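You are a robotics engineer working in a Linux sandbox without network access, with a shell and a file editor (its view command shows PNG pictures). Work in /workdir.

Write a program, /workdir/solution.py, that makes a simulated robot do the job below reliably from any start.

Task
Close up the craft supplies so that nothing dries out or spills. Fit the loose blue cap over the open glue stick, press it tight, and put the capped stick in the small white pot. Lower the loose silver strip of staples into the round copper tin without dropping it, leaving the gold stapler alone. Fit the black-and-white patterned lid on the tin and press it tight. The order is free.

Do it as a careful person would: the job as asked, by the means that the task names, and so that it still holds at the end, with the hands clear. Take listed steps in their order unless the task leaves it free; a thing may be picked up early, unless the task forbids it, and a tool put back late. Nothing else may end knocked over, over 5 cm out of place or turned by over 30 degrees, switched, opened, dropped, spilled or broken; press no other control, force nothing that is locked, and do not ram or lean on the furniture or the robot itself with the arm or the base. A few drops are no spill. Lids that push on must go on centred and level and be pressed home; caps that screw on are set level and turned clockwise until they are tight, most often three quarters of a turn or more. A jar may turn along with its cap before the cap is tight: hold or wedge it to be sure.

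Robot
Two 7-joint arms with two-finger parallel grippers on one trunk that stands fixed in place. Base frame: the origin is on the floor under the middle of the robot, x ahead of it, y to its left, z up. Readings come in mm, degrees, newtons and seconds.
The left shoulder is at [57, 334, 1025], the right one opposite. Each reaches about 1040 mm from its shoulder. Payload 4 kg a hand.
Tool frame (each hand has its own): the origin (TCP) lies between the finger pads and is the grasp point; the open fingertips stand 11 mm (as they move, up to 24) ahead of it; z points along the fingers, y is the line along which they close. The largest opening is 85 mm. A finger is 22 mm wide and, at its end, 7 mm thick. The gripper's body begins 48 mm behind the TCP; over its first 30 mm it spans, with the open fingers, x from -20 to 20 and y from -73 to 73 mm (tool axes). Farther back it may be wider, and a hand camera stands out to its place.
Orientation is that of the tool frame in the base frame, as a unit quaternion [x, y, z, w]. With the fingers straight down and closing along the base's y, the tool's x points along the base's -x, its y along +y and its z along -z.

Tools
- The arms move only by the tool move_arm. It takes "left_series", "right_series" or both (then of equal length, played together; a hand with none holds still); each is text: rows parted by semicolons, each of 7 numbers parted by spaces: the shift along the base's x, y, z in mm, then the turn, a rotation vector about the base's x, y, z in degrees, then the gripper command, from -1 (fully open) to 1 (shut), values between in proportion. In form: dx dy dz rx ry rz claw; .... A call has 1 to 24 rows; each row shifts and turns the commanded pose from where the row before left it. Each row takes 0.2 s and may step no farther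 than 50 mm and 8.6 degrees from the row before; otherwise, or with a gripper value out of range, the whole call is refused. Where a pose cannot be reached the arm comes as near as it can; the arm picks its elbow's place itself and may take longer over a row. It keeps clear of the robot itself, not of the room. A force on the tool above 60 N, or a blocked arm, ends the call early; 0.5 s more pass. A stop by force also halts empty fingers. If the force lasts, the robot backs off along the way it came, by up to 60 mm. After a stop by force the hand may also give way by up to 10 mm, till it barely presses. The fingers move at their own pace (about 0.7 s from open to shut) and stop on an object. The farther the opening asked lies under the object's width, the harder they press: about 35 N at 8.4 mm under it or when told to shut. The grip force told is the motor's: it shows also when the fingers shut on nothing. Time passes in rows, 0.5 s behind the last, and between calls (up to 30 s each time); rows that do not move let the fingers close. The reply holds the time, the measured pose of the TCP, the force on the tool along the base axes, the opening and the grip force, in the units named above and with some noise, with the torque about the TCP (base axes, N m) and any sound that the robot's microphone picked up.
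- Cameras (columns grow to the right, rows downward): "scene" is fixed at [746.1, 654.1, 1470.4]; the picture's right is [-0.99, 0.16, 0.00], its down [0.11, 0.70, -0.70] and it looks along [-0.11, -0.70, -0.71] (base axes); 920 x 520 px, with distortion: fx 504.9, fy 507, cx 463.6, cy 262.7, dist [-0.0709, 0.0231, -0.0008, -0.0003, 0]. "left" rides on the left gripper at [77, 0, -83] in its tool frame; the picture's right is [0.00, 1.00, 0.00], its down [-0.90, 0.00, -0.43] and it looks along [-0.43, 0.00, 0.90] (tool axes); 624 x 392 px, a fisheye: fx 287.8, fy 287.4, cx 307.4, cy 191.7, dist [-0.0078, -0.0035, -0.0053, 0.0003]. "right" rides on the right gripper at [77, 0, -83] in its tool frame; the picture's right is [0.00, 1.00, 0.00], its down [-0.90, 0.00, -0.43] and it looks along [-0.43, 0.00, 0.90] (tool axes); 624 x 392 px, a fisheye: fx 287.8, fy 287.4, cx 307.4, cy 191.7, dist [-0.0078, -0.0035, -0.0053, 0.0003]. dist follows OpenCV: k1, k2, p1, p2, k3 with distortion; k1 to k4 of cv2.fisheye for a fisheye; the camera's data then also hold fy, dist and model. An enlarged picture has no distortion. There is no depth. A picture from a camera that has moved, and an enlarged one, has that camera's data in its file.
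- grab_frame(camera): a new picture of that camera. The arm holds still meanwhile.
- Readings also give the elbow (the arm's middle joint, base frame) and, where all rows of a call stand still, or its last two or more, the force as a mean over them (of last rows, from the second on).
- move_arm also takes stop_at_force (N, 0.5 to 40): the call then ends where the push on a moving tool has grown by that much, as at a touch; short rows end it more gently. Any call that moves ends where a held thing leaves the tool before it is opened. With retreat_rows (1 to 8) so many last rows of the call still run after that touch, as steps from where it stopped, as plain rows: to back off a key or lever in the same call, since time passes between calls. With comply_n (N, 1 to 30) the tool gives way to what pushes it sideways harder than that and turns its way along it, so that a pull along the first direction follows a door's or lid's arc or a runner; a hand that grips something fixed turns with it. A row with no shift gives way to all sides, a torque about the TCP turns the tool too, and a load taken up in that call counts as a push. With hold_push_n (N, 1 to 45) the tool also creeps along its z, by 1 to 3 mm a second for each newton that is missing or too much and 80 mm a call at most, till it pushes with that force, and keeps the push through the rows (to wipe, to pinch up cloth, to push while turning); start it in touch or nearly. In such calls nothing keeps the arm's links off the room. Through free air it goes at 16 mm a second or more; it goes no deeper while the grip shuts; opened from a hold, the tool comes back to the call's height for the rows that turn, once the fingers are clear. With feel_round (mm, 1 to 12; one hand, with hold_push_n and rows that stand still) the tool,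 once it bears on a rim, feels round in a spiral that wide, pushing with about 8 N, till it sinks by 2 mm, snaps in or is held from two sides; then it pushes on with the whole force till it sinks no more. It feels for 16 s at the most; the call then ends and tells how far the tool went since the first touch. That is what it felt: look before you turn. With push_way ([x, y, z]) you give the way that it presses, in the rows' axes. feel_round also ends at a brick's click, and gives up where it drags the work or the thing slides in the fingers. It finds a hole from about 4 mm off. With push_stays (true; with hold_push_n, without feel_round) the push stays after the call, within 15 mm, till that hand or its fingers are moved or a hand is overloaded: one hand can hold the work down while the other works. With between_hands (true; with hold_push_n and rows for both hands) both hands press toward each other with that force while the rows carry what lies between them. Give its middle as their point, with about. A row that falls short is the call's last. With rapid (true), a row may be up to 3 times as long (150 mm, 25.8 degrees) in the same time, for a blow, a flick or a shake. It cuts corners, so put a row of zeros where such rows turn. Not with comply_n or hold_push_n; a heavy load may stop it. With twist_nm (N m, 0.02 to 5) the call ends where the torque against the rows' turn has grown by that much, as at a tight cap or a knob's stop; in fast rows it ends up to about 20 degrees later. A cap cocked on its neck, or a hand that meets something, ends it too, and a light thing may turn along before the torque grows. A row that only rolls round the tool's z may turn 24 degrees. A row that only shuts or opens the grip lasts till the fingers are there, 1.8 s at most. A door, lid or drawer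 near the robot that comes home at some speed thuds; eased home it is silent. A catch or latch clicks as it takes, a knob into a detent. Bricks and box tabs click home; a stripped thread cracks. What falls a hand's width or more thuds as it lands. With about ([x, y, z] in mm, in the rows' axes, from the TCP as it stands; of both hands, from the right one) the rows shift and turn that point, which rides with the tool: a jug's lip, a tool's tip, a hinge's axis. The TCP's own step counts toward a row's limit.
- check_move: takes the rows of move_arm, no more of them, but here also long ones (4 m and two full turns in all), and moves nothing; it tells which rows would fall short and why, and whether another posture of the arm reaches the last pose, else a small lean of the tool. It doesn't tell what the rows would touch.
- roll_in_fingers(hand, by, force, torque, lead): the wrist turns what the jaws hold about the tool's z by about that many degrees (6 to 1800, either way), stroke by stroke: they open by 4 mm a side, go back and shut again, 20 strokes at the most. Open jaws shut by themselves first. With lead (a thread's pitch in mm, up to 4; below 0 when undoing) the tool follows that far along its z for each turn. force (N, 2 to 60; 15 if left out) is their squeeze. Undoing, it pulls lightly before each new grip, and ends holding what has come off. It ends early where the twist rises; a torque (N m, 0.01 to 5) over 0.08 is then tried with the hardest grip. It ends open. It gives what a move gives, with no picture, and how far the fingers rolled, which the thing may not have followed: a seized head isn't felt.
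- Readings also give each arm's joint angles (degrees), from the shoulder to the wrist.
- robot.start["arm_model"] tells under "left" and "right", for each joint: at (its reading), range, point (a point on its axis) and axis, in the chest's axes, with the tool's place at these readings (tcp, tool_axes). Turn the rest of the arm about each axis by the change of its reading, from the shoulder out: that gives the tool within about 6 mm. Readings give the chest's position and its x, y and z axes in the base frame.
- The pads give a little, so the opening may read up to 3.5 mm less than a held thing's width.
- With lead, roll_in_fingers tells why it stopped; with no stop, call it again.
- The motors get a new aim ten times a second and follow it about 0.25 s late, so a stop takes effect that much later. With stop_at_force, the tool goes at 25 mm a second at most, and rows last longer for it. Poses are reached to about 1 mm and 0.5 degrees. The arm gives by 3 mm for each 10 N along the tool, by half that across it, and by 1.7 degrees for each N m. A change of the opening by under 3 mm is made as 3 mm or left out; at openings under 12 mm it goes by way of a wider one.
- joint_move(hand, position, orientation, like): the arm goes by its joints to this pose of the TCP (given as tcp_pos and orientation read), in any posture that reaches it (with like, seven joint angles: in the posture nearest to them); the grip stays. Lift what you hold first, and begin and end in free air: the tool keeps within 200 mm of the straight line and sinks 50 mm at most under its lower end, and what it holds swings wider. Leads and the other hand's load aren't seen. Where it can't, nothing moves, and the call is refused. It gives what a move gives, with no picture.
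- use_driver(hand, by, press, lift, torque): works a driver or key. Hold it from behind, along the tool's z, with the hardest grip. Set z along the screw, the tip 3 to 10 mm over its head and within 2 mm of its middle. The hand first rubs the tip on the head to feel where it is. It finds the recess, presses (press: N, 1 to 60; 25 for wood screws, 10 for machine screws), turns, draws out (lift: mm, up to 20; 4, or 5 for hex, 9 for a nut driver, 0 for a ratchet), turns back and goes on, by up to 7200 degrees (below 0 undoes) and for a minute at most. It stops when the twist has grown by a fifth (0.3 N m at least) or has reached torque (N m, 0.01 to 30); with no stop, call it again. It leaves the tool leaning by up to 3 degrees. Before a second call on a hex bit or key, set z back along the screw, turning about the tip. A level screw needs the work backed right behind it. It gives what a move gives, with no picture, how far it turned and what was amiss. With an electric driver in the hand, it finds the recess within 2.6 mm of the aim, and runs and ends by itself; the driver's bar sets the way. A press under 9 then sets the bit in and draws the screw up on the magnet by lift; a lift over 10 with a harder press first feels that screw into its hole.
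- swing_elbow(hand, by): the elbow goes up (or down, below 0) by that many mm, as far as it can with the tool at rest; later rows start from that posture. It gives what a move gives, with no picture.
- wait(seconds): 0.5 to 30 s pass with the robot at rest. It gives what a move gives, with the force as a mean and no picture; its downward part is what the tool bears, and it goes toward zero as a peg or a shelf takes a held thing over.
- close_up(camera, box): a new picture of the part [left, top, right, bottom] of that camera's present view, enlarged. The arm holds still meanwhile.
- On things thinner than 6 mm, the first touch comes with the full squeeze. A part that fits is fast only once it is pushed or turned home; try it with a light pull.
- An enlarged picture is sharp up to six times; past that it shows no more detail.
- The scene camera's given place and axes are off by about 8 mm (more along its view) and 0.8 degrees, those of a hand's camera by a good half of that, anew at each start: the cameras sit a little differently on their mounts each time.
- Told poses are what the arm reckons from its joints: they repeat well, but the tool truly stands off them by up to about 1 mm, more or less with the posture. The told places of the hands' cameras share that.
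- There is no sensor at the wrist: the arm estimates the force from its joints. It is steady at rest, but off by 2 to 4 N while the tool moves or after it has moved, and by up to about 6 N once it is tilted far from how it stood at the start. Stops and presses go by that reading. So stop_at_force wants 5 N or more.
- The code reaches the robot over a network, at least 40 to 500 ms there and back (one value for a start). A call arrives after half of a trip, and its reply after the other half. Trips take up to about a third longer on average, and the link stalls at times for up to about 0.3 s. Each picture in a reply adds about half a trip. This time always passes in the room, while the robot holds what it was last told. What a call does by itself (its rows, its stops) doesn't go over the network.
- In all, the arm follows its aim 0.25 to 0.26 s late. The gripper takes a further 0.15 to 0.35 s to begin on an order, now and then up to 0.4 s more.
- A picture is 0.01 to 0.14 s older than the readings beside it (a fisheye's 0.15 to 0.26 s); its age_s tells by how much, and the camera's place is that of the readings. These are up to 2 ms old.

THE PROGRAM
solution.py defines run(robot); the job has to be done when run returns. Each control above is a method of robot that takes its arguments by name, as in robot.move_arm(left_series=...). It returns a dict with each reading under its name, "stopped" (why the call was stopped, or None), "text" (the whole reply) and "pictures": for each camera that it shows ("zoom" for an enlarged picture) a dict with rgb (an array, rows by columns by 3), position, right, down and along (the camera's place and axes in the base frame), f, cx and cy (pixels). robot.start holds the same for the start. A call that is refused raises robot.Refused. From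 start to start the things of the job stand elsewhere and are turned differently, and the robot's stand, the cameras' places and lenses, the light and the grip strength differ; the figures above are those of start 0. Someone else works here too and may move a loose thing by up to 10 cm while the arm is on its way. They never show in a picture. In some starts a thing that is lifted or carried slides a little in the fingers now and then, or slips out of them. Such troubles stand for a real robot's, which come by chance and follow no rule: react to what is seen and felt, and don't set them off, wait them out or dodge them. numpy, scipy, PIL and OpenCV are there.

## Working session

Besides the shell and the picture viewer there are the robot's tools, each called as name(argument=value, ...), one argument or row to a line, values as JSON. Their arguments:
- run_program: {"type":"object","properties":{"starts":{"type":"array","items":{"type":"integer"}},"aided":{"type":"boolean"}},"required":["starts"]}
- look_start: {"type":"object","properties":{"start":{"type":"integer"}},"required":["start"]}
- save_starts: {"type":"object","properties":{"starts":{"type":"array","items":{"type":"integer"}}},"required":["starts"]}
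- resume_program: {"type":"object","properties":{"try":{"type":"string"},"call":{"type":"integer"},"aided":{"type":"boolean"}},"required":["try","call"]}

Start 0 reads:
clock: 0.0
left_tcp_pos: [407.3, 213.6, 1084.3]
left_orientation: [0.0, 1.0, 0.0, 0.0]
left_ft_force: [0.0, 0.0, 0.0]
left_ft_torque: [0.0, 0.0, 0.0]
left_finger_gap: 85.1
left_gripper_force: 0.0
left_joint angles: [-37.3, 28.3, -86.5, 89.7, 28.2, 88.6, 130.6]
left_elbow: [207.1, 456.2, 1398.0]
right_tcp_pos: [448.0, -102.1, 1112.7]
right_orientation: [0.0, 1.0, 0.0, 0.0]
right_ft_force: [0.0, 0.0, 0.0]
right_ft_torque: [0.0, 0.0, 0.0]
right_finger_gap: 85.1
right_gripper_force: 0.0
right_joint angles: [19.6, 19.8, -16.4, 70.9, 5.5, 90.1, 145.0]
right_elbow: [195.0, -288.0, 1421.0]
chest position: [-0.1, -0.0, 1024.7]
chest axes: [[1.0, -0.0002, 0.0], [0.0002, 1.0, 0.0], [0.0, 0.0, 1.0]]
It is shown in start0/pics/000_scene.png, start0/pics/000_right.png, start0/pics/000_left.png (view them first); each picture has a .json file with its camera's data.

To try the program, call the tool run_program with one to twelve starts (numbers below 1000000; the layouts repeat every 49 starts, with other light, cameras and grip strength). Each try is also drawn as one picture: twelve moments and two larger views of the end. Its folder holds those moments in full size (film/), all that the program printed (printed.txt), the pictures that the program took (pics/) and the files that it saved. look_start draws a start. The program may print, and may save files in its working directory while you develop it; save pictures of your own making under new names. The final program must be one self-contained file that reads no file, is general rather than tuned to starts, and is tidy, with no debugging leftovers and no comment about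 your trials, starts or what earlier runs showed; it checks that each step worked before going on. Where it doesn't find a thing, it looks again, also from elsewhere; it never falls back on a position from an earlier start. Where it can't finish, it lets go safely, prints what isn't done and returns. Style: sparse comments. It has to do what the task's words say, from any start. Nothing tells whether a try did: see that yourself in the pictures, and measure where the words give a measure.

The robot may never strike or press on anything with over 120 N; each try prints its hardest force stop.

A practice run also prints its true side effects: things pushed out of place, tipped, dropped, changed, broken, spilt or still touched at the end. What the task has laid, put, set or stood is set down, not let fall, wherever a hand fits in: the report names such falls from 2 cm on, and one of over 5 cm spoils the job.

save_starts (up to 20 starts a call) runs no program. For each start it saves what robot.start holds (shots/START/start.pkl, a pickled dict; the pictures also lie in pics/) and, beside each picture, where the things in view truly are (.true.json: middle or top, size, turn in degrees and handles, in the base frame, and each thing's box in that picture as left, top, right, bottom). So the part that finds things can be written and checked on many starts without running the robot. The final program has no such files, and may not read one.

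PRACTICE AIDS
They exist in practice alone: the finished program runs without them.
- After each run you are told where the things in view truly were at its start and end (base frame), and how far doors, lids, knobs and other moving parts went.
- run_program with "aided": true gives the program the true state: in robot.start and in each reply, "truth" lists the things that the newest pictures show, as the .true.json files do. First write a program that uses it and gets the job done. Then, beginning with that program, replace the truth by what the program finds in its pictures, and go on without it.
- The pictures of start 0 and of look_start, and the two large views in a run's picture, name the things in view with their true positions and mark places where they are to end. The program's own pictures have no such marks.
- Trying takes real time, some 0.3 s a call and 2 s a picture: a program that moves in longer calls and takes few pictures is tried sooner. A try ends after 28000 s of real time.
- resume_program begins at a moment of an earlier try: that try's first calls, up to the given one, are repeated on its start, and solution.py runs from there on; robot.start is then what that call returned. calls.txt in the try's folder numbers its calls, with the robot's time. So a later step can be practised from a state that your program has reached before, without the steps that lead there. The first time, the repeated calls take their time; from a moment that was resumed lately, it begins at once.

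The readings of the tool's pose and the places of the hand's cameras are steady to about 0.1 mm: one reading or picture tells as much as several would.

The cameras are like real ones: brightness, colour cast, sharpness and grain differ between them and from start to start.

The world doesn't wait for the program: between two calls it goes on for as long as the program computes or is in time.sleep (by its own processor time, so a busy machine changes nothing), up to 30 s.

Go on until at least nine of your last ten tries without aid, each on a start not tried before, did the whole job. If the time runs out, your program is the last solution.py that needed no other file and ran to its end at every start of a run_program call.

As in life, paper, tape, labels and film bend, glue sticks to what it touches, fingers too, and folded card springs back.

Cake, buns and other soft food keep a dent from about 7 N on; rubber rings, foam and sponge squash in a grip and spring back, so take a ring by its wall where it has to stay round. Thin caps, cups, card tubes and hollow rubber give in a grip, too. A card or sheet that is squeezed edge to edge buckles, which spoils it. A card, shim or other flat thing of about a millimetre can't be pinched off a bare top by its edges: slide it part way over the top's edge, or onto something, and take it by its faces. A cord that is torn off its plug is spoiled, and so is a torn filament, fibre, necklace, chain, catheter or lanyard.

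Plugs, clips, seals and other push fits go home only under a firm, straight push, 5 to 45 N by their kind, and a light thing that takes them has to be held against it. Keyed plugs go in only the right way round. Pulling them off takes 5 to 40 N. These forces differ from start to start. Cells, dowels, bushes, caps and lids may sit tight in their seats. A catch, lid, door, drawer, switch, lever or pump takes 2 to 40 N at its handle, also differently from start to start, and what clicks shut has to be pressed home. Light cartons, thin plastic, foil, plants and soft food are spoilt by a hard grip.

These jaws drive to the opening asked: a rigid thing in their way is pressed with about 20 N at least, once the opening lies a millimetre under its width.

```bash
cd /workdir; ls -laR . | head -50; cat start0/pics/*.json; nproc; free -g; python3 -c "import cv2, numpy, scipy; print(cv2.__version__, numpy.__version__, scipy.__version__)"
```

```text
.:
total 16
drwxr-xr-x  4 agent agent 4096 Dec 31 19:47 .
drwxr-xr-x 22 root  root  4096 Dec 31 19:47 ..
drwxr-xr-x  2 agent agent 4096 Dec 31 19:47 pics
drwxr-xr-x  3 agent agent 4096 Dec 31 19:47 start0

./pics:
total 8
drwxr-xr-x 2 agent agent 4096 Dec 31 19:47 .
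drwxr-xr-x 4 agent agent 4096 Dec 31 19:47 ..

./start0:
total 12
drwxr-xr-x 3 agent agent 4096 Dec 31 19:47 .
drwxr-xr-x 4 agent agent 4096 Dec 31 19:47 ..
drwxr-xr-x 2 agent agent 4096 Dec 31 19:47 pics

./start0/pics:
total 1208
drwxr-xr-x 2 agent agent   4096 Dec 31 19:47 .
drwxr-xr-x 3 agent agent   4096 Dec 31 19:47 ..
-rw-r--r-- 1 agent agent    272 Jan  1  1970 000_left.json
-rw-r--r-- 1 agent agent 289497 Jan  1  1970 000_left.png
-rw-r--r-- 1 agent agent    274 Jan  1  1970 000_right.json
-rw-r--r-- 1 agent agent 305289 Jan  1  1970 000_right.png
-rw-r--r-- 1 agent agent    276 Jan  1  1970 000_scene.json
-rw-r--r-- 1 agent agent 618378 Jan  1  1970 000_scene.png
{"position": [329.6, 213.1, 1167.7], "right": [0.003, 1.0, -0.0013], "down": [0.9019, -0.0022, 0.4319], "along": [0.4319, -0.0025, -0.9019], "f": 287.8, "cx": 307.4, "cy": 191.7, "fy": 287.4, "dist": [-0.0078, -0.0035, -0.0053, 0.0003], "model": "fisheye", "age_s": 0.198}{"position": [370.4, -101.5, 1194.9], "right": [0.0027, 1.0, -0.0009], "down": [0.9024, -0.0021, 0.4309], "along": [0.4309, -0.0021, -0.9024], "f": 287.8, "cx": 307.4, "cy": 191.7, "fy": 287.4, "dist": [-0.0078, -0.0035, -0.0053, 0.0003], "model": "fisheye", "age_s": 0.184}{"position": [746.1, 654.1, 1470.4], "right": [-0.9873, 0.1588, 0.0], "down": [0.1128, 0.7011, -0.7041], "along": [-0.1118, -0.6952, -0.7101], "f": 504.9, "cx": 463.6, "cy": 262.7, "fy": 507.0, "dist": [-0.0709, 0.0231, -0.0008, -0.0003, 0], "model": "radial", "age_s": 0.049}2
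               total        used        free      shared  buff/cache   available
Mem:               3           0           3           0           0           3
Swap:              0           0           0
4.12.0 2.3.5 1.16.1
```

View /workdir/start0/pics/000_scene.png

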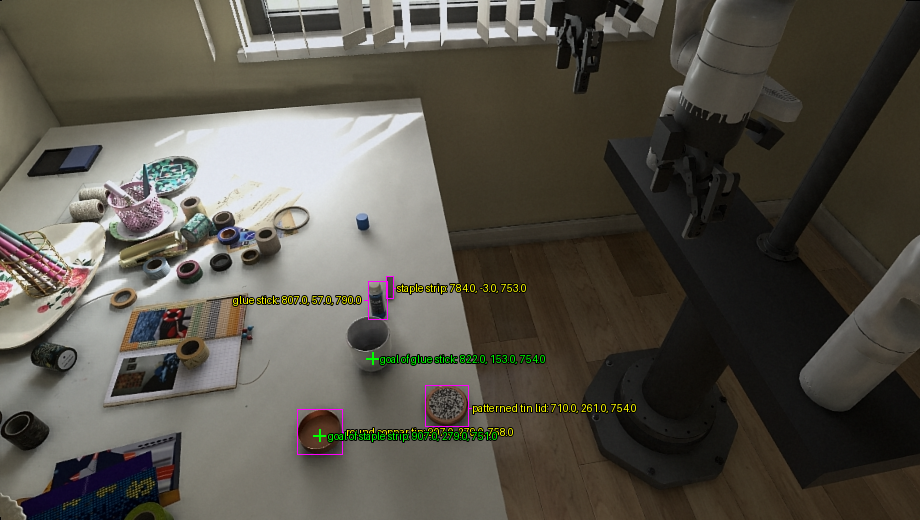

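View /workdir/start0/pics/000_left.png

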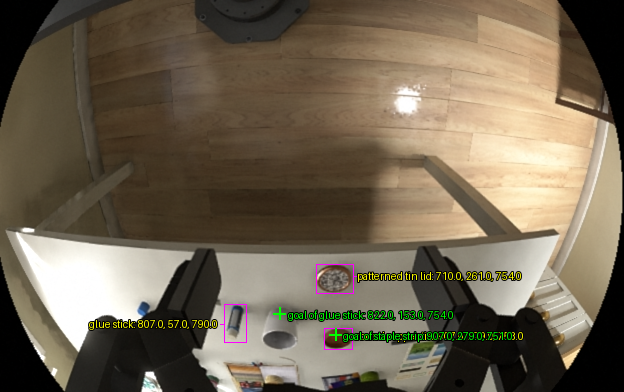

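View /workdir/start0/pics/000_right.png

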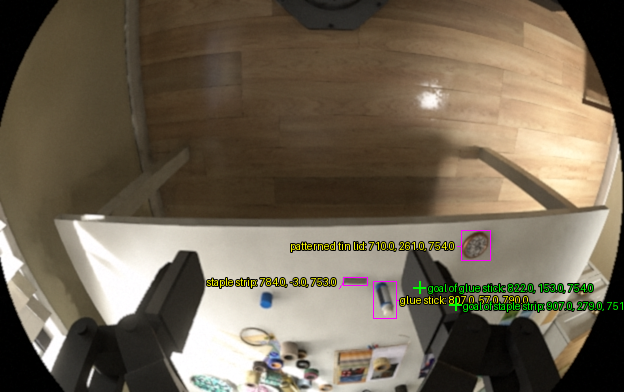

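save_starts(
  starts=[0,1,2,3,4,5,6,7,8,9,10,11,12,13,14,15,16,17,18,19],
)

```text
shots/0: start.pkl, pics/000_scene.true.json, pics/000_right.true.json, pics/000_left.true.json
shots/1: start.pkl, pics/000_scene.true.json, pics/000_right.true.json, pics/000_left.true.json
shots/2: start.pkl, pics/000_scene.true.json, pics/000_right.true.json, pics/000_left.true.json
shots/3: start.pkl, pics/000_scene.true.json, pics/000_right.true.json, pics/000_left.true.json
shots/4: start.pkl, pics/000_scene.true.json, pics/000_right.true.json, pics/000_left.true.json
shots/5: start.pkl, pics/000_scene.true.json, pics/000_right.true.json, pics/000_left.true.json
shots/6: start.pkl, pics/000_scene.true.json, pics/000_right.true.json, pics/000_left.true.json
shots/7: start.pkl, pics/000_scene.true.json, pics/000_right.true.json, pics/000_left.true.json
shots/8: start.pkl, pics/000_scene.true.json, pics/000_right.true.json, pics/000_left.true.json
shots/9: start.pkl, pics/000_scene.true.json, pics/000_right.true.json, pics/000_left.true.json
shots/10: start.pkl, pics/000_scene.true.json, pics/000_right.true.json, pics/000_left.true.json
shots/11: start.pkl, pics/000_scene.true.json, pics/000_right.true.json, pics/000_left.true.json
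shots/12: start.pkl, pics/000_scene.true.json, pics/000_right.true.json, pics/000_left.true.json
shots/13: start.pkl, pics/000_scene.true.json, pics/000_right.true.json, pics/000_left.true.json
shots/14: start.pkl, pics/000_scene.true.json, pics/000_right.true.json, pics/000_left.true.json
shots/15: start.pkl, pics/000_scene.true.json, pics/000_right.true.json, pics/000_left.true.json
shots/16: start.pkl, pics/000_scene.true.json, pics/000_right.true.json, pics/000_left.true.json
shots/17: start.pkl, pics/000_scene.true.json, pics/000_right.true.json, pics/000_left.true.json
shots/18: start.pkl, pics/000_scene.true.json, pics/000_right.true.json, pics/000_left.true.json
shots/19: start.pkl, pics/000_scene.true.json, pics/000_right.true.json, pics/000_left.true.json
```

```bash
cd /workdir; ls -R shots | head -40; cat shots/0/pics/*scene*.true.json
```

```text
shots:
0
1
10
11
12
13
14
15
16
17
18
19
2
3
4
5
6
7
8
9

shots/0:
pics
start.pkl

shots/0/pics:
000_left.json
000_left.png
000_left.true.json
000_right.json
000_right.png
000_right.true.json
000_scene.json
000_scene.png
000_scene.true.json

shots/1:
pics
start.pkl
{"time_s": 0.0, "things": [{"name": "glue stick", "centre": [807.0, 57.0, 790.0], "size": [26.0, 26.0, 81.0], "yaw": 172.0, "tilt": 0, "foot_top_z": [750.0, 831.0], "box": [368, 281, 387, 319]}, {"name": "white cup", "top": [822.0, 153.0, 754.0], "size": [40.0, 40.0], "yaw": 167.0}, {"name": "staple strip", "centre": [784.0, -3.0, 753.0], "size": [50.0, 12.0, 6.0], "yaw": 85.0, "tilt": 0, "foot_top_z": [750.0, 756.0], "box": [386, 276, 393, 298]}, {"name": "copper tin", "top": [907.0, 279.0, 751.0], "size": [42.0, 42.0], "yaw": 64.0}, {"name": "round copper tin", "centre": [907.0, 279.0, 758.0], "size": [64.0, 64.0, 16.0], "yaw": 64.0, "tilt": 0, "foot_top_z":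 [750.0, 766.0], "box": [297, 409, 342, 454]}, {"name": "patterned tin lid", "centre": [710.0, 261.0, 754.0], "size": [68.0, 68.0, 9.0], "yaw": -90.0, "tilt": 0, "foot_top_z": [750.0, 759.0], "box": [425, 385, 468, 426]}]}
```

save_starts(
  starts=[20,21,22,23,24,25,26,27,28,29,30,31,32,33,34,35,36,37,38,39],
)

```text
shots/20: start.pkl, pics/000_scene.true.json, pics/000_right.true.json, pics/000_left.true.json
shots/21: start.pkl, pics/000_scene.true.json, pics/000_right.true.json, pics/000_left.true.json
shots/22: start.pkl, pics/000_scene.true.json, pics/000_right.true.json, pics/000_left.true.json
shots/23: start.pkl, pics/000_scene.true.json, pics/000_right.true.json, pics/000_left.true.json
shots/24: start.pkl, pics/000_scene.true.json, pics/000_right.true.json, pics/000_left.true.json
shots/25: start.pkl, pics/000_scene.true.json, pics/000_right.true.json, pics/000_left.true.json
shots/26: start.pkl, pics/000_scene.true.json, pics/000_right.true.json, pics/000_left.true.json
shots/27: start.pkl, pics/000_scene.true.json, pics/000_right.true.json, pics/000_left.true.json
shots/28: start.pkl, pics/000_scene.true.json, pics/000_right.true.json, pics/000_left.true.json
shots/29: start.pkl, pics/000_scene.true.json, pics/000_right.true.json, pics/000_left.true.json
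shots/30: start.pkl, pics/000_scene.true.json, pics/000_right.true.json, pics/000_left.true.json
shots/31: start.pkl, pics/000_scene.true.json, pics/000_right.true.json, pics/000_left.true.json
shots/32: start.pkl, pics/000_scene.true.json, pics/000_right.true.json, pics/000_left.true.json
shots/33: start.pkl, pics/000_scene.true.json, pics/000_right.true.json, pics/000_left.true.json
shots/34: start.pkl, pics/000_scene.true.json, pics/000_right.true.json, pics/000_left.true.json
shots/35: start.pkl, pics/000_scene.true.json, pics/000_right.true.json, pics/000_left.true.json
shots/36: start.pkl, pics/000_scene.true.json, pics/000_right.true.json, pics/000_left.true.json
shots/37: start.pkl, pics/000_scene.true.json, pics/000_right.true.json, pics/000_left.true.json
shots/38: start.pkl, pics/000_scene.true.json, pics/000_right.true.json, pics/000_left.true.json
shots/39: start.pkl, pics/000_scene.true.json, pics/000_right.true.json, pics/000_left.true.json
```

```bash
cd /workdir; cat > show_truth.py <<'E'
import json,glob,sys,pickle
for s in range(0,20):
    d={}
    for c in ('scene','left','right'):
        for t in json.load(open(f'shots/{s}/pics/000_{c}.true.json'))['things']:
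            d[t['name']]=t
    print(s)
    for k,t in d.items():
        print('   ',k,t.get('centre',t.get('top')),t['size'],t['yaw'],t.get('tilt'),t.get('foot_top_z'))
d=pickle.load(open('shots/0/start.pkl','rb'))
for k,v in d.items():
    if k!='pictures': print(k,v)
print({k:(v if k!='rgb' else v.shape) for k,v in d['pictures']['left'].items()})
E
python3 show_truth.py
```

```text
0
    glue stick [807.0, 57.0, 790.0] [26.0, 26.0, 81.0] 172.0 0 [750.0, 831.0]
    white cup [822.0, 153.0, 754.0] [40.0, 40.0] 167.0 None None
    staple strip [784.0, -3.0, 753.0] [50.0, 12.0, 6.0] 85.0 0 [750.0, 756.0]
    copper tin [907.0, 279.0, 751.0] [42.0, 42.0] 64.0 None None
    round copper tin [907.0, 279.0, 758.0] [64.0, 64.0, 16.0] 64.0 0 [750.0, 766.0]
    patterned tin lid [710.0, 261.0, 754.0] [68.0, 68.0, 9.0] -90.0 0 [750.0, 759.0]
1
    glue stick [646.0, 12.0, 790.0] [26.0, 26.0, 81.0] 63.0 0 [750.0, 831.0]
    white cup [813.0, -38.0, 754.0] [40.0, 40.0] -168.0 None None
    staple strip [741.0, -105.0, 753.0] [50.0, 12.0, 6.0] -17.0 0 [750.0, 756.0]
    copper tin [660.0, 434.0, 751.0] [42.0, 42.0] 140.0 None None
    round copper tin [660.0, 434.0, 758.0] [64.0, 64.0, 16.0] 140.0 0 [750.0, 766.0]
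    patterned tin lid [660.0, 224.0, 754.0] [68.0, 68.0, 9.0] -90.0 0 [750.0, 759.0]
    glue cap [780.0, -190.0, 764.0] [26.0, 27.0, 28.0] -90.0 0 [750.0, 778.0]
2
    glue stick [644.0, -17.0, 790.0] [26.0, 26.0, 81.0] 153.0 0 [750.0, 831.0]
    white cup [832.0, -22.0, 754.0] [40.0, 40.0] -76.0 None None
    staple strip [773.0, 229.0, 753.0] [50.0, 12.0, 6.0] 164.0 0 [750.0, 756.0]
    copper tin [701.0, 508.0, 751.0] [42.0, 42.0] 116.0 None None
    round copper tin [701.0, 508.0, 758.0] [64.0, 64.0, 16.0] 116.0 0 [750.0, 766.0]
3
    glue stick [656.0, -253.0, 790.0] [26.0, 26.0, 81.0] -6.0 0 [750.0, 831.0]
    white cup [713.0, 56.0, 754.0] [40.0, 40.0] -6.0 None None
    staple strip [588.0, 182.0, 753.0] [50.0, 12.0, 6.0] -39.0 0 [750.0, 756.0]
    copper tin [791.0, 284.0, 751.0] [42.0, 42.0] 0.0 None None
    round copper tin [791.0, 284.0, 758.0] [64.0, 64.0, 16.0] 0.0 0 [750.0, 766.0]
    glue cap [730.0, -140.0, 764.0] [26.0, 27.0, 28.0] -90.0 0 [750.0, 778.0]
    small white pot [713.0, 56.0, 785.0] [72.0, 70.0, 70.0] -6.0 0 [750.0, 820.0]
    patterned tin lid [691.0, 190.0, 754.0] [68.0, 68.0, 9.0] -90.0 0 [750.0, 759.0]
4
    glue stick [722.0, -97.0, 790.0] [26.0, 26.0, 81.0] 109.0 0 [750.0, 831.0]
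    staple strip [764.0, -39.0, 753.0] [50.0, 12.0, 6.0] -114.0 0 [750.0, 756.0]
    copper tin [704.0, 445.0, 751.0] [42.0, 42.0] -22.0 None None
    round copper tin [704.0, 445.0, 758.0] [64.0, 64.0, 16.0] -22.0 0 [750.0, 766.0]
    glue cap [780.0, -240.0, 764.0] [26.0, 27.0, 28.0] -90.0 0 [750.0, 778.0]
    patterned tin lid [660.0, 248.0, 754.0] [68.0, 68.0, 9.0] -90.0 0 [750.0, 759.0]
5
    glue stick [652.0, 12.0, 790.0] [26.0, 26.0, 81.0] -71.0 0 [750.0, 831.0]
    white cup [846.0, 11.0, 754.0] [40.0, 40.0] 176.0 None None
    staple strip [819.0, -127.0, 753.0] [50.0, 12.0, 6.0] 122.0 0 [750.0, 756.0]
    copper tin [720.0, 202.0, 751.0] [42.0, 42.0] -7.0 None None
    round copper tin [720.0, 202.0, 758.0] [64.0, 64.0, 16.0] -7.0 0 [750.0, 766.0]
6
    glue stick [737.0, 159.0, 790.0] [26.0, 26.0, 81.0] -169.0 0 [750.0, 831.0]
    white cup [714.0, -6.0, 754.0] [40.0, 40.0] 40.0 None None
    staple strip [855.0, 311.0, 753.0] [50.0, 12.0, 6.0] -33.0 0 [750.0, 756.0]
    copper tin [763.0, 301.0, 751.0] [42.0, 42.0] 29.0 None None
    round copper tin [763.0, 301.0, 758.0] [64.0, 64.0, 16.0] 29.0 0 [750.0, 766.0]
    patterned tin lid [660.0, 319.0, 754.0] [68.0, 68.0, 9.0] -90.0 0 [750.0, 759.0]
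    small white pot [714.0, -6.0, 785.0] [72.0, 70.0, 70.0] 40.0 0 [750.0, 820.0]
7
    glue stick [581.0, -212.0, 790.0] [26.0, 26.0, 81.0] 100.0 0 [750.0, 831.0]
    white cup [774.0, -324.0, 754.0] [40.0, 40.0] -164.0 None None
    staple strip [610.0, -354.0, 753.0] [50.0, 12.0, 6.0] -142.0 0 [750.0, 756.0]
    copper tin [591.0, 189.0, 751.0] [42.0, 42.0] -116.0 None None
    round copper tin [591.0, 189.0, 758.0] [64.0, 64.0, 16.0] -116.0 0 [750.0, 766.0]
    glue cap [730.0, -240.0, 764.0] [26.0, 27.0, 28.0] -90.0 0 [750.0, 778.0]
    small white pot [774.0, -324.0, 785.0] [72.0, 70.0, 70.0] -164.0 0 [750.0, 820.0]
    patterned tin lid [610.0, -31.0, 754.0] [68.0, 68.0, 9.0] -90.0 0 [750.0, 759.0]
8
    glue stick [780.0, 66.0, 790.0] [26.0, 26.0, 81.0] 129.0 0 [750.0, 831.0]
    white cup [905.0, 11.0, 754.0] [40.0, 40.0] -179.0 None None
    staple strip [706.0, -192.0, 753.0] [50.0, 12.0, 6.0] -39.0 0 [750.0, 756.0]
    copper tin [748.0, 397.0, 751.0] [42.0, 42.0] -134.0 None None
    round copper tin [748.0, 397.0, 758.0] [64.0, 64.0, 16.0] -134.0 0 [750.0, 766.0]
9
    glue stick [640.0, -208.0, 790.0] [26.0, 26.0, 81.0] -31.0 0 [750.0, 831.0]
    white cup [805.0, -95.0, 754.0] [40.0, 40.0] 45.0 None None
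    staple strip [712.0, 171.0, 753.0] [50.0, 12.0, 6.0] -65.0 0 [750.0, 756.0]
    copper tin [840.0, 174.0, 751.0] [42.0, 42.0] 148.0 None None
    round copper tin [840.0, 174.0, 758.0] [64.0, 64.0, 16.0] 148.0 0 [750.0, 766.0]
10
    glue stick [691.0, -378.0, 790.0] [26.0, 26.0, 81.0] 102.0 0 [750.0, 831.0]
    staple strip [605.0, -128.0, 753.0] [50.0, 12.0, 6.0] -150.0 0 [750.0, 756.0]
    copper tin [588.0, 215.0, 751.0] [42.0, 42.0] 58.0 None None
    round copper tin [588.0, 215.0, 758.0] [64.0, 64.0, 16.0] 58.0 0 [750.0, 766.0]
    patterned tin lid [610.0, 40.0, 754.0] [68.0, 68.0, 9.0] -90.0 0 [750.0, 759.0]
    glue cap [730.0, -240.0, 764.0] [26.0, 27.0, 28.0] -90.0 0 [750.0, 778.0]
    small white pot [724.0, -57.0, 785.0] [72.0, 70.0, 70.0] 134.0 0 [750.0, 820.0]
11
    glue stick [693.0, -99.0, 790.0] [26.0, 26.0, 81.0] 83.0 0 [750.0, 831.0]
    white cup [646.0, 157.0, 754.0] [40.0, 40.0] -115.0 None None
    staple strip [752.0, 386.0, 753.0] [50.0, 12.0, 6.0] -133.0 0 [750.0, 756.0]
    copper tin [783.0, 263.0, 751.0] [42.0, 42.0] 68.0 None None
    round copper tin [783.0, 263.0, 758.0] [64.0, 64.0, 16.0] 68.0 0 [750.0, 766.0]
    patterned tin lid [660.0, 275.0, 754.0] [68.0, 68.0, 9.0] -90.0 0 [750.0, 759.0]
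    small white pot [646.0, 157.0, 785.0] [72.0, 70.0, 70.0] -115.0 0 [750.0, 820.0]
12
    glue stick [598.0, 82.0, 790.0] [26.0, 26.0, 81.0] -4.0 0 [750.0, 831.0]
    white cup [650.0, -52.0, 754.0] [40.0, 40.0] 95.0 None None
    staple strip [634.0, 200.0, 753.0] [50.0, 12.0, 6.0] 4.0 0 [750.0, 756.0]
    copper tin [621.0, 471.0, 751.0] [42.0, 42.0] -120.0 None None
    round copper tin [621.0, 471.0, 758.0] [64.0, 64.0, 16.0] -120.0 0 [750.0, 766.0]
    small white pot [650.0, -52.0, 785.0] [72.0, 70.0, 70.0] 95.0 0 [750.0, 820.0]
    patterned tin lid [610.0, 264.0, 754.0] [68.0, 68.0, 9.0] -90.0 0 [750.0, 759.0]
13
    glue stick [770.0, 94.0, 790.0] [26.0, 26.0, 81.0] 137.0 0 [750.0, 831.0]
    white cup [644.0, -48.0, 754.0] [40.0, 40.0] -81.0 None None
    staple strip [674.0, 222.0, 753.0] [50.0, 12.0, 6.0] 162.0 0 [750.0, 756.0]
    copper tin [634.0, 343.0, 751.0] [42.0, 42.0] 153.0 None None
    round copper tin [634.0, 343.0, 758.0] [64.0, 64.0, 16.0] 153.0 0 [750.0, 766.0]
    patterned tin lid [660.0, 159.0, 754.0] [68.0, 68.0, 9.0] -90.0 0 [750.0, 759.0]
    small white pot [644.0, -48.0, 785.0] [72.0, 70.0, 70.0] -81.0 0 [750.0, 820.0]
14
    glue stick [817.0, -414.0, 790.0] [26.0, 26.0, 81.0] -105.0 0 [750.0, 831.0]
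    white cup [835.0, -44.0, 754.0] [40.0, 40.0] 63.0 None None
    staple strip [754.0, -276.0, 753.0] [50.0, 12.0, 6.0] -174.0 0 [750.0, 756.0]
    copper tin [779.0, 220.0, 751.0] [42.0, 42.0] -93.0 None None
    round copper tin [779.0, 220.0, 758.0] [64.0, 64.0, 16.0] -93.0 0 [750.0, 766.0]
    patterned tin lid [660.0, 11.0, 754.0] [68.0, 68.0, 9.0] -90.0 0 [750.0, 759.0]
15
    glue stick [730.0, -182.0, 790.0] [26.0, 26.0, 81.0] 175.0 0 [750.0, 831.0]
    white cup [800.0, -82.0, 754.0] [40.0, 40.0] -176.0 None None
    staple strip [633.0, -294.0, 753.0] [50.0, 12.0, 6.0] -19.0 0 [750.0, 756.0]
    copper tin [822.0, 197.0, 751.0] [42.0, 42.0] 108.0 None None
    round copper tin [822.0, 197.0, 758.0] [64.0, 64.0, 16.0] 108.0 0 [750.0, 766.0]
    patterned tin lid [660.0, -16.0, 754.0] [68.0, 68.0, 9.0] -90.0 0 [750.0, 759.0]
    glue cap [780.0, -240.0, 764.0] [26.0, 27.0, 28.0] -90.0 0 [750.0, 778.0]
    small white pot [800.0, -82.0, 785.0] [72.0, 70.0, 70.0] -176.0 0 [750.0, 820.0]
16
    glue stick [773.0, -376.0, 790.0] [26.0, 26.0, 81.0] -50.0 0 [750.0, 831.0]
    staple strip [612.0, -204.0, 753.0] [50.0, 12.0, 6.0] 150.0 0 [750.0, 756.0]
    copper tin [632.0, 254.0, 751.0] [42.0, 42.0] 175.0 None None
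    round copper tin [632.0, 254.0, 758.0] [64.0, 64.0, 16.0] 175.0 0 [750.0, 766.0]
    patterned tin lid [610.0, 17.0, 754.0] [68.0, 68.0, 9.0] -90.0 0 [750.0, 759.0]
17
    glue stick [646.0, -118.0, 790.0] [26.0, 26.0, 81.0] 7.0 0 [750.0, 831.0]
    staple strip [831.0, -47.0, 753.0] [50.0, 12.0, 6.0] 163.0 0 [750.0, 756.0]
    copper tin [650.0, 369.0, 751.0] [42.0, 42.0] -30.0 None None
    round copper tin [650.0, 369.0, 758.0] [64.0, 64.0, 16.0] -30.0 0 [750.0, 766.0]
    patterned tin lid [660.0, 175.0, 754.0] [68.0, 68.0, 9.0] -90.0 0 [750.0, 759.0]
    small white pot [707.0, 75.0, 785.0] [72.0, 70.0, 70.0] 28.0 0 [750.0, 820.0]
18
    glue stick [710.0, -83.0, 790.0] [26.0, 26.0, 81.0] -86.0 0 [750.0, 831.0]
    white cup [634.0, -105.0, 754.0] [40.0, 40.0] -113.0 None None
    staple strip [586.0, 269.0, 753.0] [50.0, 12.0, 6.0] 170.0 0 [750.0, 756.0]
    copper tin [682.0, 292.0, 751.0] [42.0, 42.0] 101.0 None None
    round copper tin [682.0, 292.0, 758.0] [64.0, 64.0, 16.0] 101.0 0 [750.0, 766.0]
    small white pot [634.0, -105.0, 785.0] [72.0, 70.0, 70.0] -113.0 0 [750.0, 820.0]
    patterned tin lid [610.0, 147.0, 754.0] [68.0, 68.0, 9.0] -90.0 0 [750.0, 759.0]
    glue cap [730.0, -140.0, 764.0] [26.0, 27.0, 28.0] -90.0 0 [750.0, 778.0]
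19
    glue stick [848.0, -12.0, 790.0] [26.0, 26.0, 81.0] 178.0 0 [750.0, 831.0]
    white cup [772.0, 22.0, 754.0] [40.0, 40.0] 20.0 None None
    staple strip [649.0, -61.0, 753.0] [50.0, 12.0, 6.0] 152.0 0 [750.0, 756.0]
    copper tin [633.0, 94.0, 751.0] [42.0, 42.0] -126.0 None None
    round copper tin [633.0, 94.0, 758.0] [64.0, 64.0, 16.0] -126.0 0 [750.0, 766.0]
    patterned tin lid [660.0, 222.0, 754.0] [68.0, 68.0, 9.0] -90.0 0 [750.0, 759.0]
    small white pot [772.0, 22.0, 785.0] [72.0, 70.0, 70.0] 20.0 0 [750.0, 820.0]
stopped None
text clock: 0.0
left_tcp_pos: [407.3, 213.6, 1084.3]
left_orientation: [0.0, 1.0, 0.0, 0.0]
left_ft_force: [0.0, 0.0, 0.0]
left_ft_torque: [0.0, 0.0, 0.0]
left_finger_gap: 85.1
left_gripper_force: 0.0
left_joint angles: [-37.3, 28.3, -86.5, 89.7, 28.2, 88.6, 130.6]
left_elbow: [207.1, 456.2, 1398.0]
right_tcp_pos: [448.0, -102.1, 1112.7]
right_orientation: [0.0, 1.0, 0.0, 0.0]
right_ft_force: [0.0, 0.0, 0.0]
right_ft_torque: [0.0, 0.0, 0.0]
right_finger_gap: 85.1
right_gripper_force: 0.0
right_joint angles: [19.6, 19.8, -16.4, 70.9, 5.5, 90.1, 145.0]
right_elbow: [195.0, -288.0, 1421.0]
chest position: [-0.1, -0.0, 1024.7]
chest axes: [[1.0, -0.0002, 0.0], [0.0002, 1.0, 0.0], [0.0, 0.0, 1.0]]
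clock 0.0
left_tcp_pos [407.3, 213.6, 1084.3]
left_orientation [0.0, 1.0, 0.0, 0.0]
left_ft_force [0.0, 0.0, 0.0]
left_ft_torque [0.0, 0.0, 0.0]
left_finger_gap 85.1
left_gripper_force 0.0
left_joint angles [-37.3, 28.3, -86.5, 89.7, 28.2, 88.6, 130.6]
left_elbow [207.1, 456.2, 1398.0]
right_tcp_pos [448.0, -102.1, 1112.7]
right_orientation [0.0, 1.0, 0.0, 0.0]
right_ft_force [0.0, 0.0, 0.0]
right_ft_torque [0.0, 0.0, 0.0]
right_finger_gap 85.1
right_gripper_force 0.0
right_joint angles [19.6, 19.8, -16.4, 70.9, 5.5, 90.1, 145.0]
right_elbow [195.0, -288.0, 1421.0]
chest position [-0.1, -0.0, 1024.7]
chest axes [[1.0, -0.0002, 0.0], [0.0002, 1.0, 0.0], [0.0, 0.0, 1.0]]
arm_model {'left': {'at': [-37.31, 28.25, -86.46, 89.68, 28.22, 88.57, 130.62], 'range': [[-175.0, 175.0], [-126.0, 126.0], [-175.0, 175.0], [2.0, 145.0], [-175.0, 175.0], [-117.0, 117.0], [-175.0, 175.0]], 'point': [[60.0, 330.0, -128.4], [56.7, 334.3, 0.0], [132.1, 399.7, 185.3], [207.1, 456.4, 373.6], [338.4, 294.4, 371.6], [407.2, 213.9, 369.0], [407.2, 213.7, 201.6]], 'axis': [[0.0, 0.0, -1.0], [-0.6062, 0.7953, 0.0], [0.3765, 0.287, 0.8809], [0.6617, 0.5821, -0.4725], [0.6505, -0.7592, -0.0243], [0.7594, 0.6506, 0.0002], [0.0006, -0.0004, -1.0]], 'slides': [False, False, False, False, False, False, False], 'tcp': [407.3, 213.7, 59.5], 'tool_axes': [[-1.0, 0.0005, -0.0006], [0.0005, 1.0, -0.0004], [0.0006, -0.0004, -1.0]]}, 'right': {'at': [19.55, 19.8, -16.42, 70.87, 5.49, 90.09, 144.96], 'range': [[-175.0, 175.0], [-126.0, 126.0], [-175.0, 175.0], [2.0, 145.0], [-175.0, 175.0], [-117.0, 117.0], [-175.0, 175.0]], 'point': [[60.0, -330.0, -128.4], [61.8, -335.1, 0.0], [131.1, -317.2, 197.9], [194.6, -288.2, 396.5], [361.6, -163.3, 397.4], [448.2, -102.3, 397.5], [448.1, -102.2, 230.0]], 'axis': [[0.0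, 0.0, 1.0], [-0.3347, 0.9423, 0.0], [-0.3192, -0.1134, -0.9409], [-0.5717, 0.8149, 0.0958], [-0.8187, -0.5742, -0.0013], [-0.5742, 0.8187, 0.0001], [0.0004, 0.0001, 1.0]], 'slides': [False, False, False, False, False, False, False], 'tcp': [448.0, -102.2, 88.0], 'tool_axes': [[-1.0, -0.0001, 0.0004], [-0.0001, 1.0, -0.0001], [-0.0004, -0.0001, -1.0]]}}
{'position': array([ 329.6,  213.1, 1167.7]), 'right': array([ 0.003 ,  1.    , -0.0013]), 'down': array([ 0.9019, -0.0022,  0.4319]), 'along': array([ 0.4319, -0.0025, -0.9019]), 'f': 287.8, 'cx': 307.4, 'cy': 191.7, 'fy': 287.4, 'dist': array([-0.0078, -0.0035, -0.0053,  0.0003]), 'model': 'fisheye', 'age_s': 0.198, 'rgb': (392, 624, 3)}
```

save_starts(
  starts=[40,41,42,43,44,45,46,47,48],
)

```text
shots/40: start.pkl, pics/000_scene.true.json, pics/000_right.true.json, pics/000_left.true.json
shots/41: start.pkl, pics/000_scene.true.json, pics/000_right.true.json, pics/000_left.true.json
shots/42: start.pkl, pics/000_scene.true.json, pics/000_right.true.json, pics/000_left.true.json
shots/43: start.pkl, pics/000_scene.true.json, pics/000_right.true.json, pics/000_left.true.json
shots/44: start.pkl, pics/000_scene.true.json, pics/000_right.true.json, pics/000_left.true.json
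shots/45: start.pkl, pics/000_scene.true.json, pics/000_right.true.json, pics/000_left.true.json
shots/46: start.pkl, pics/000_scene.true.json, pics/000_right.true.json, pics/000_left.true.json
shots/47: start.pkl, pics/000_scene.true.json, pics/000_right.true.json, pics/000_left.true.json
shots/48: start.pkl, pics/000_scene.true.json, pics/000_right.true.json, pics/000_left.true.json
```

```bash
cd /workdir; mkdir -p tmp; cat > mont.py <<'E'
import sys, cv2, numpy as np
def mont(files, out, cols=2, scale=1.0, labels=None):
    ims=[]
    for i,f in enumerate(files):
        im=cv2.imread(f) if isinstance(f,str) else f
        if scale!=1: im=cv2.resize(im,None,fx=scale,fy=scale,interpolation=cv2.INTER_AREA if scale<1 else cv2.INTER_CUBIC)
        im=im.copy()
        lab = labels[i] if labels else (f[-28:] if isinstance(f,str) else str(i))
        cv2.putText(im,lab,(5,15),0,0.45,(0,255,255),1)
        ims.append(im)
    h=max(i.shape[0] for i in ims); w=max(i.shape[1] for i in ims)
    rows=(len(ims)+cols-1)//cols
    M=np.zeros((rows*h,cols*w,3),np.uint8)
    for i,im in enumerate(ims):
        M[(i//cols)*h:(i//cols)*h+im.shape[0],(i%cols)*w:(i%cols)*w+im.shape[1]]=im
    cv2.imwrite(out,M)
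if __name__=='__main__':
    mont(sys.argv[4:],sys.argv[1],int(sys.argv[2]),float(sys.argv[3]))
E
python3 mont.py tmp/m.png 2 1 shots/{1,2,3,4,5,7}/pics/000_scene.png
```

```text
(no output)
```

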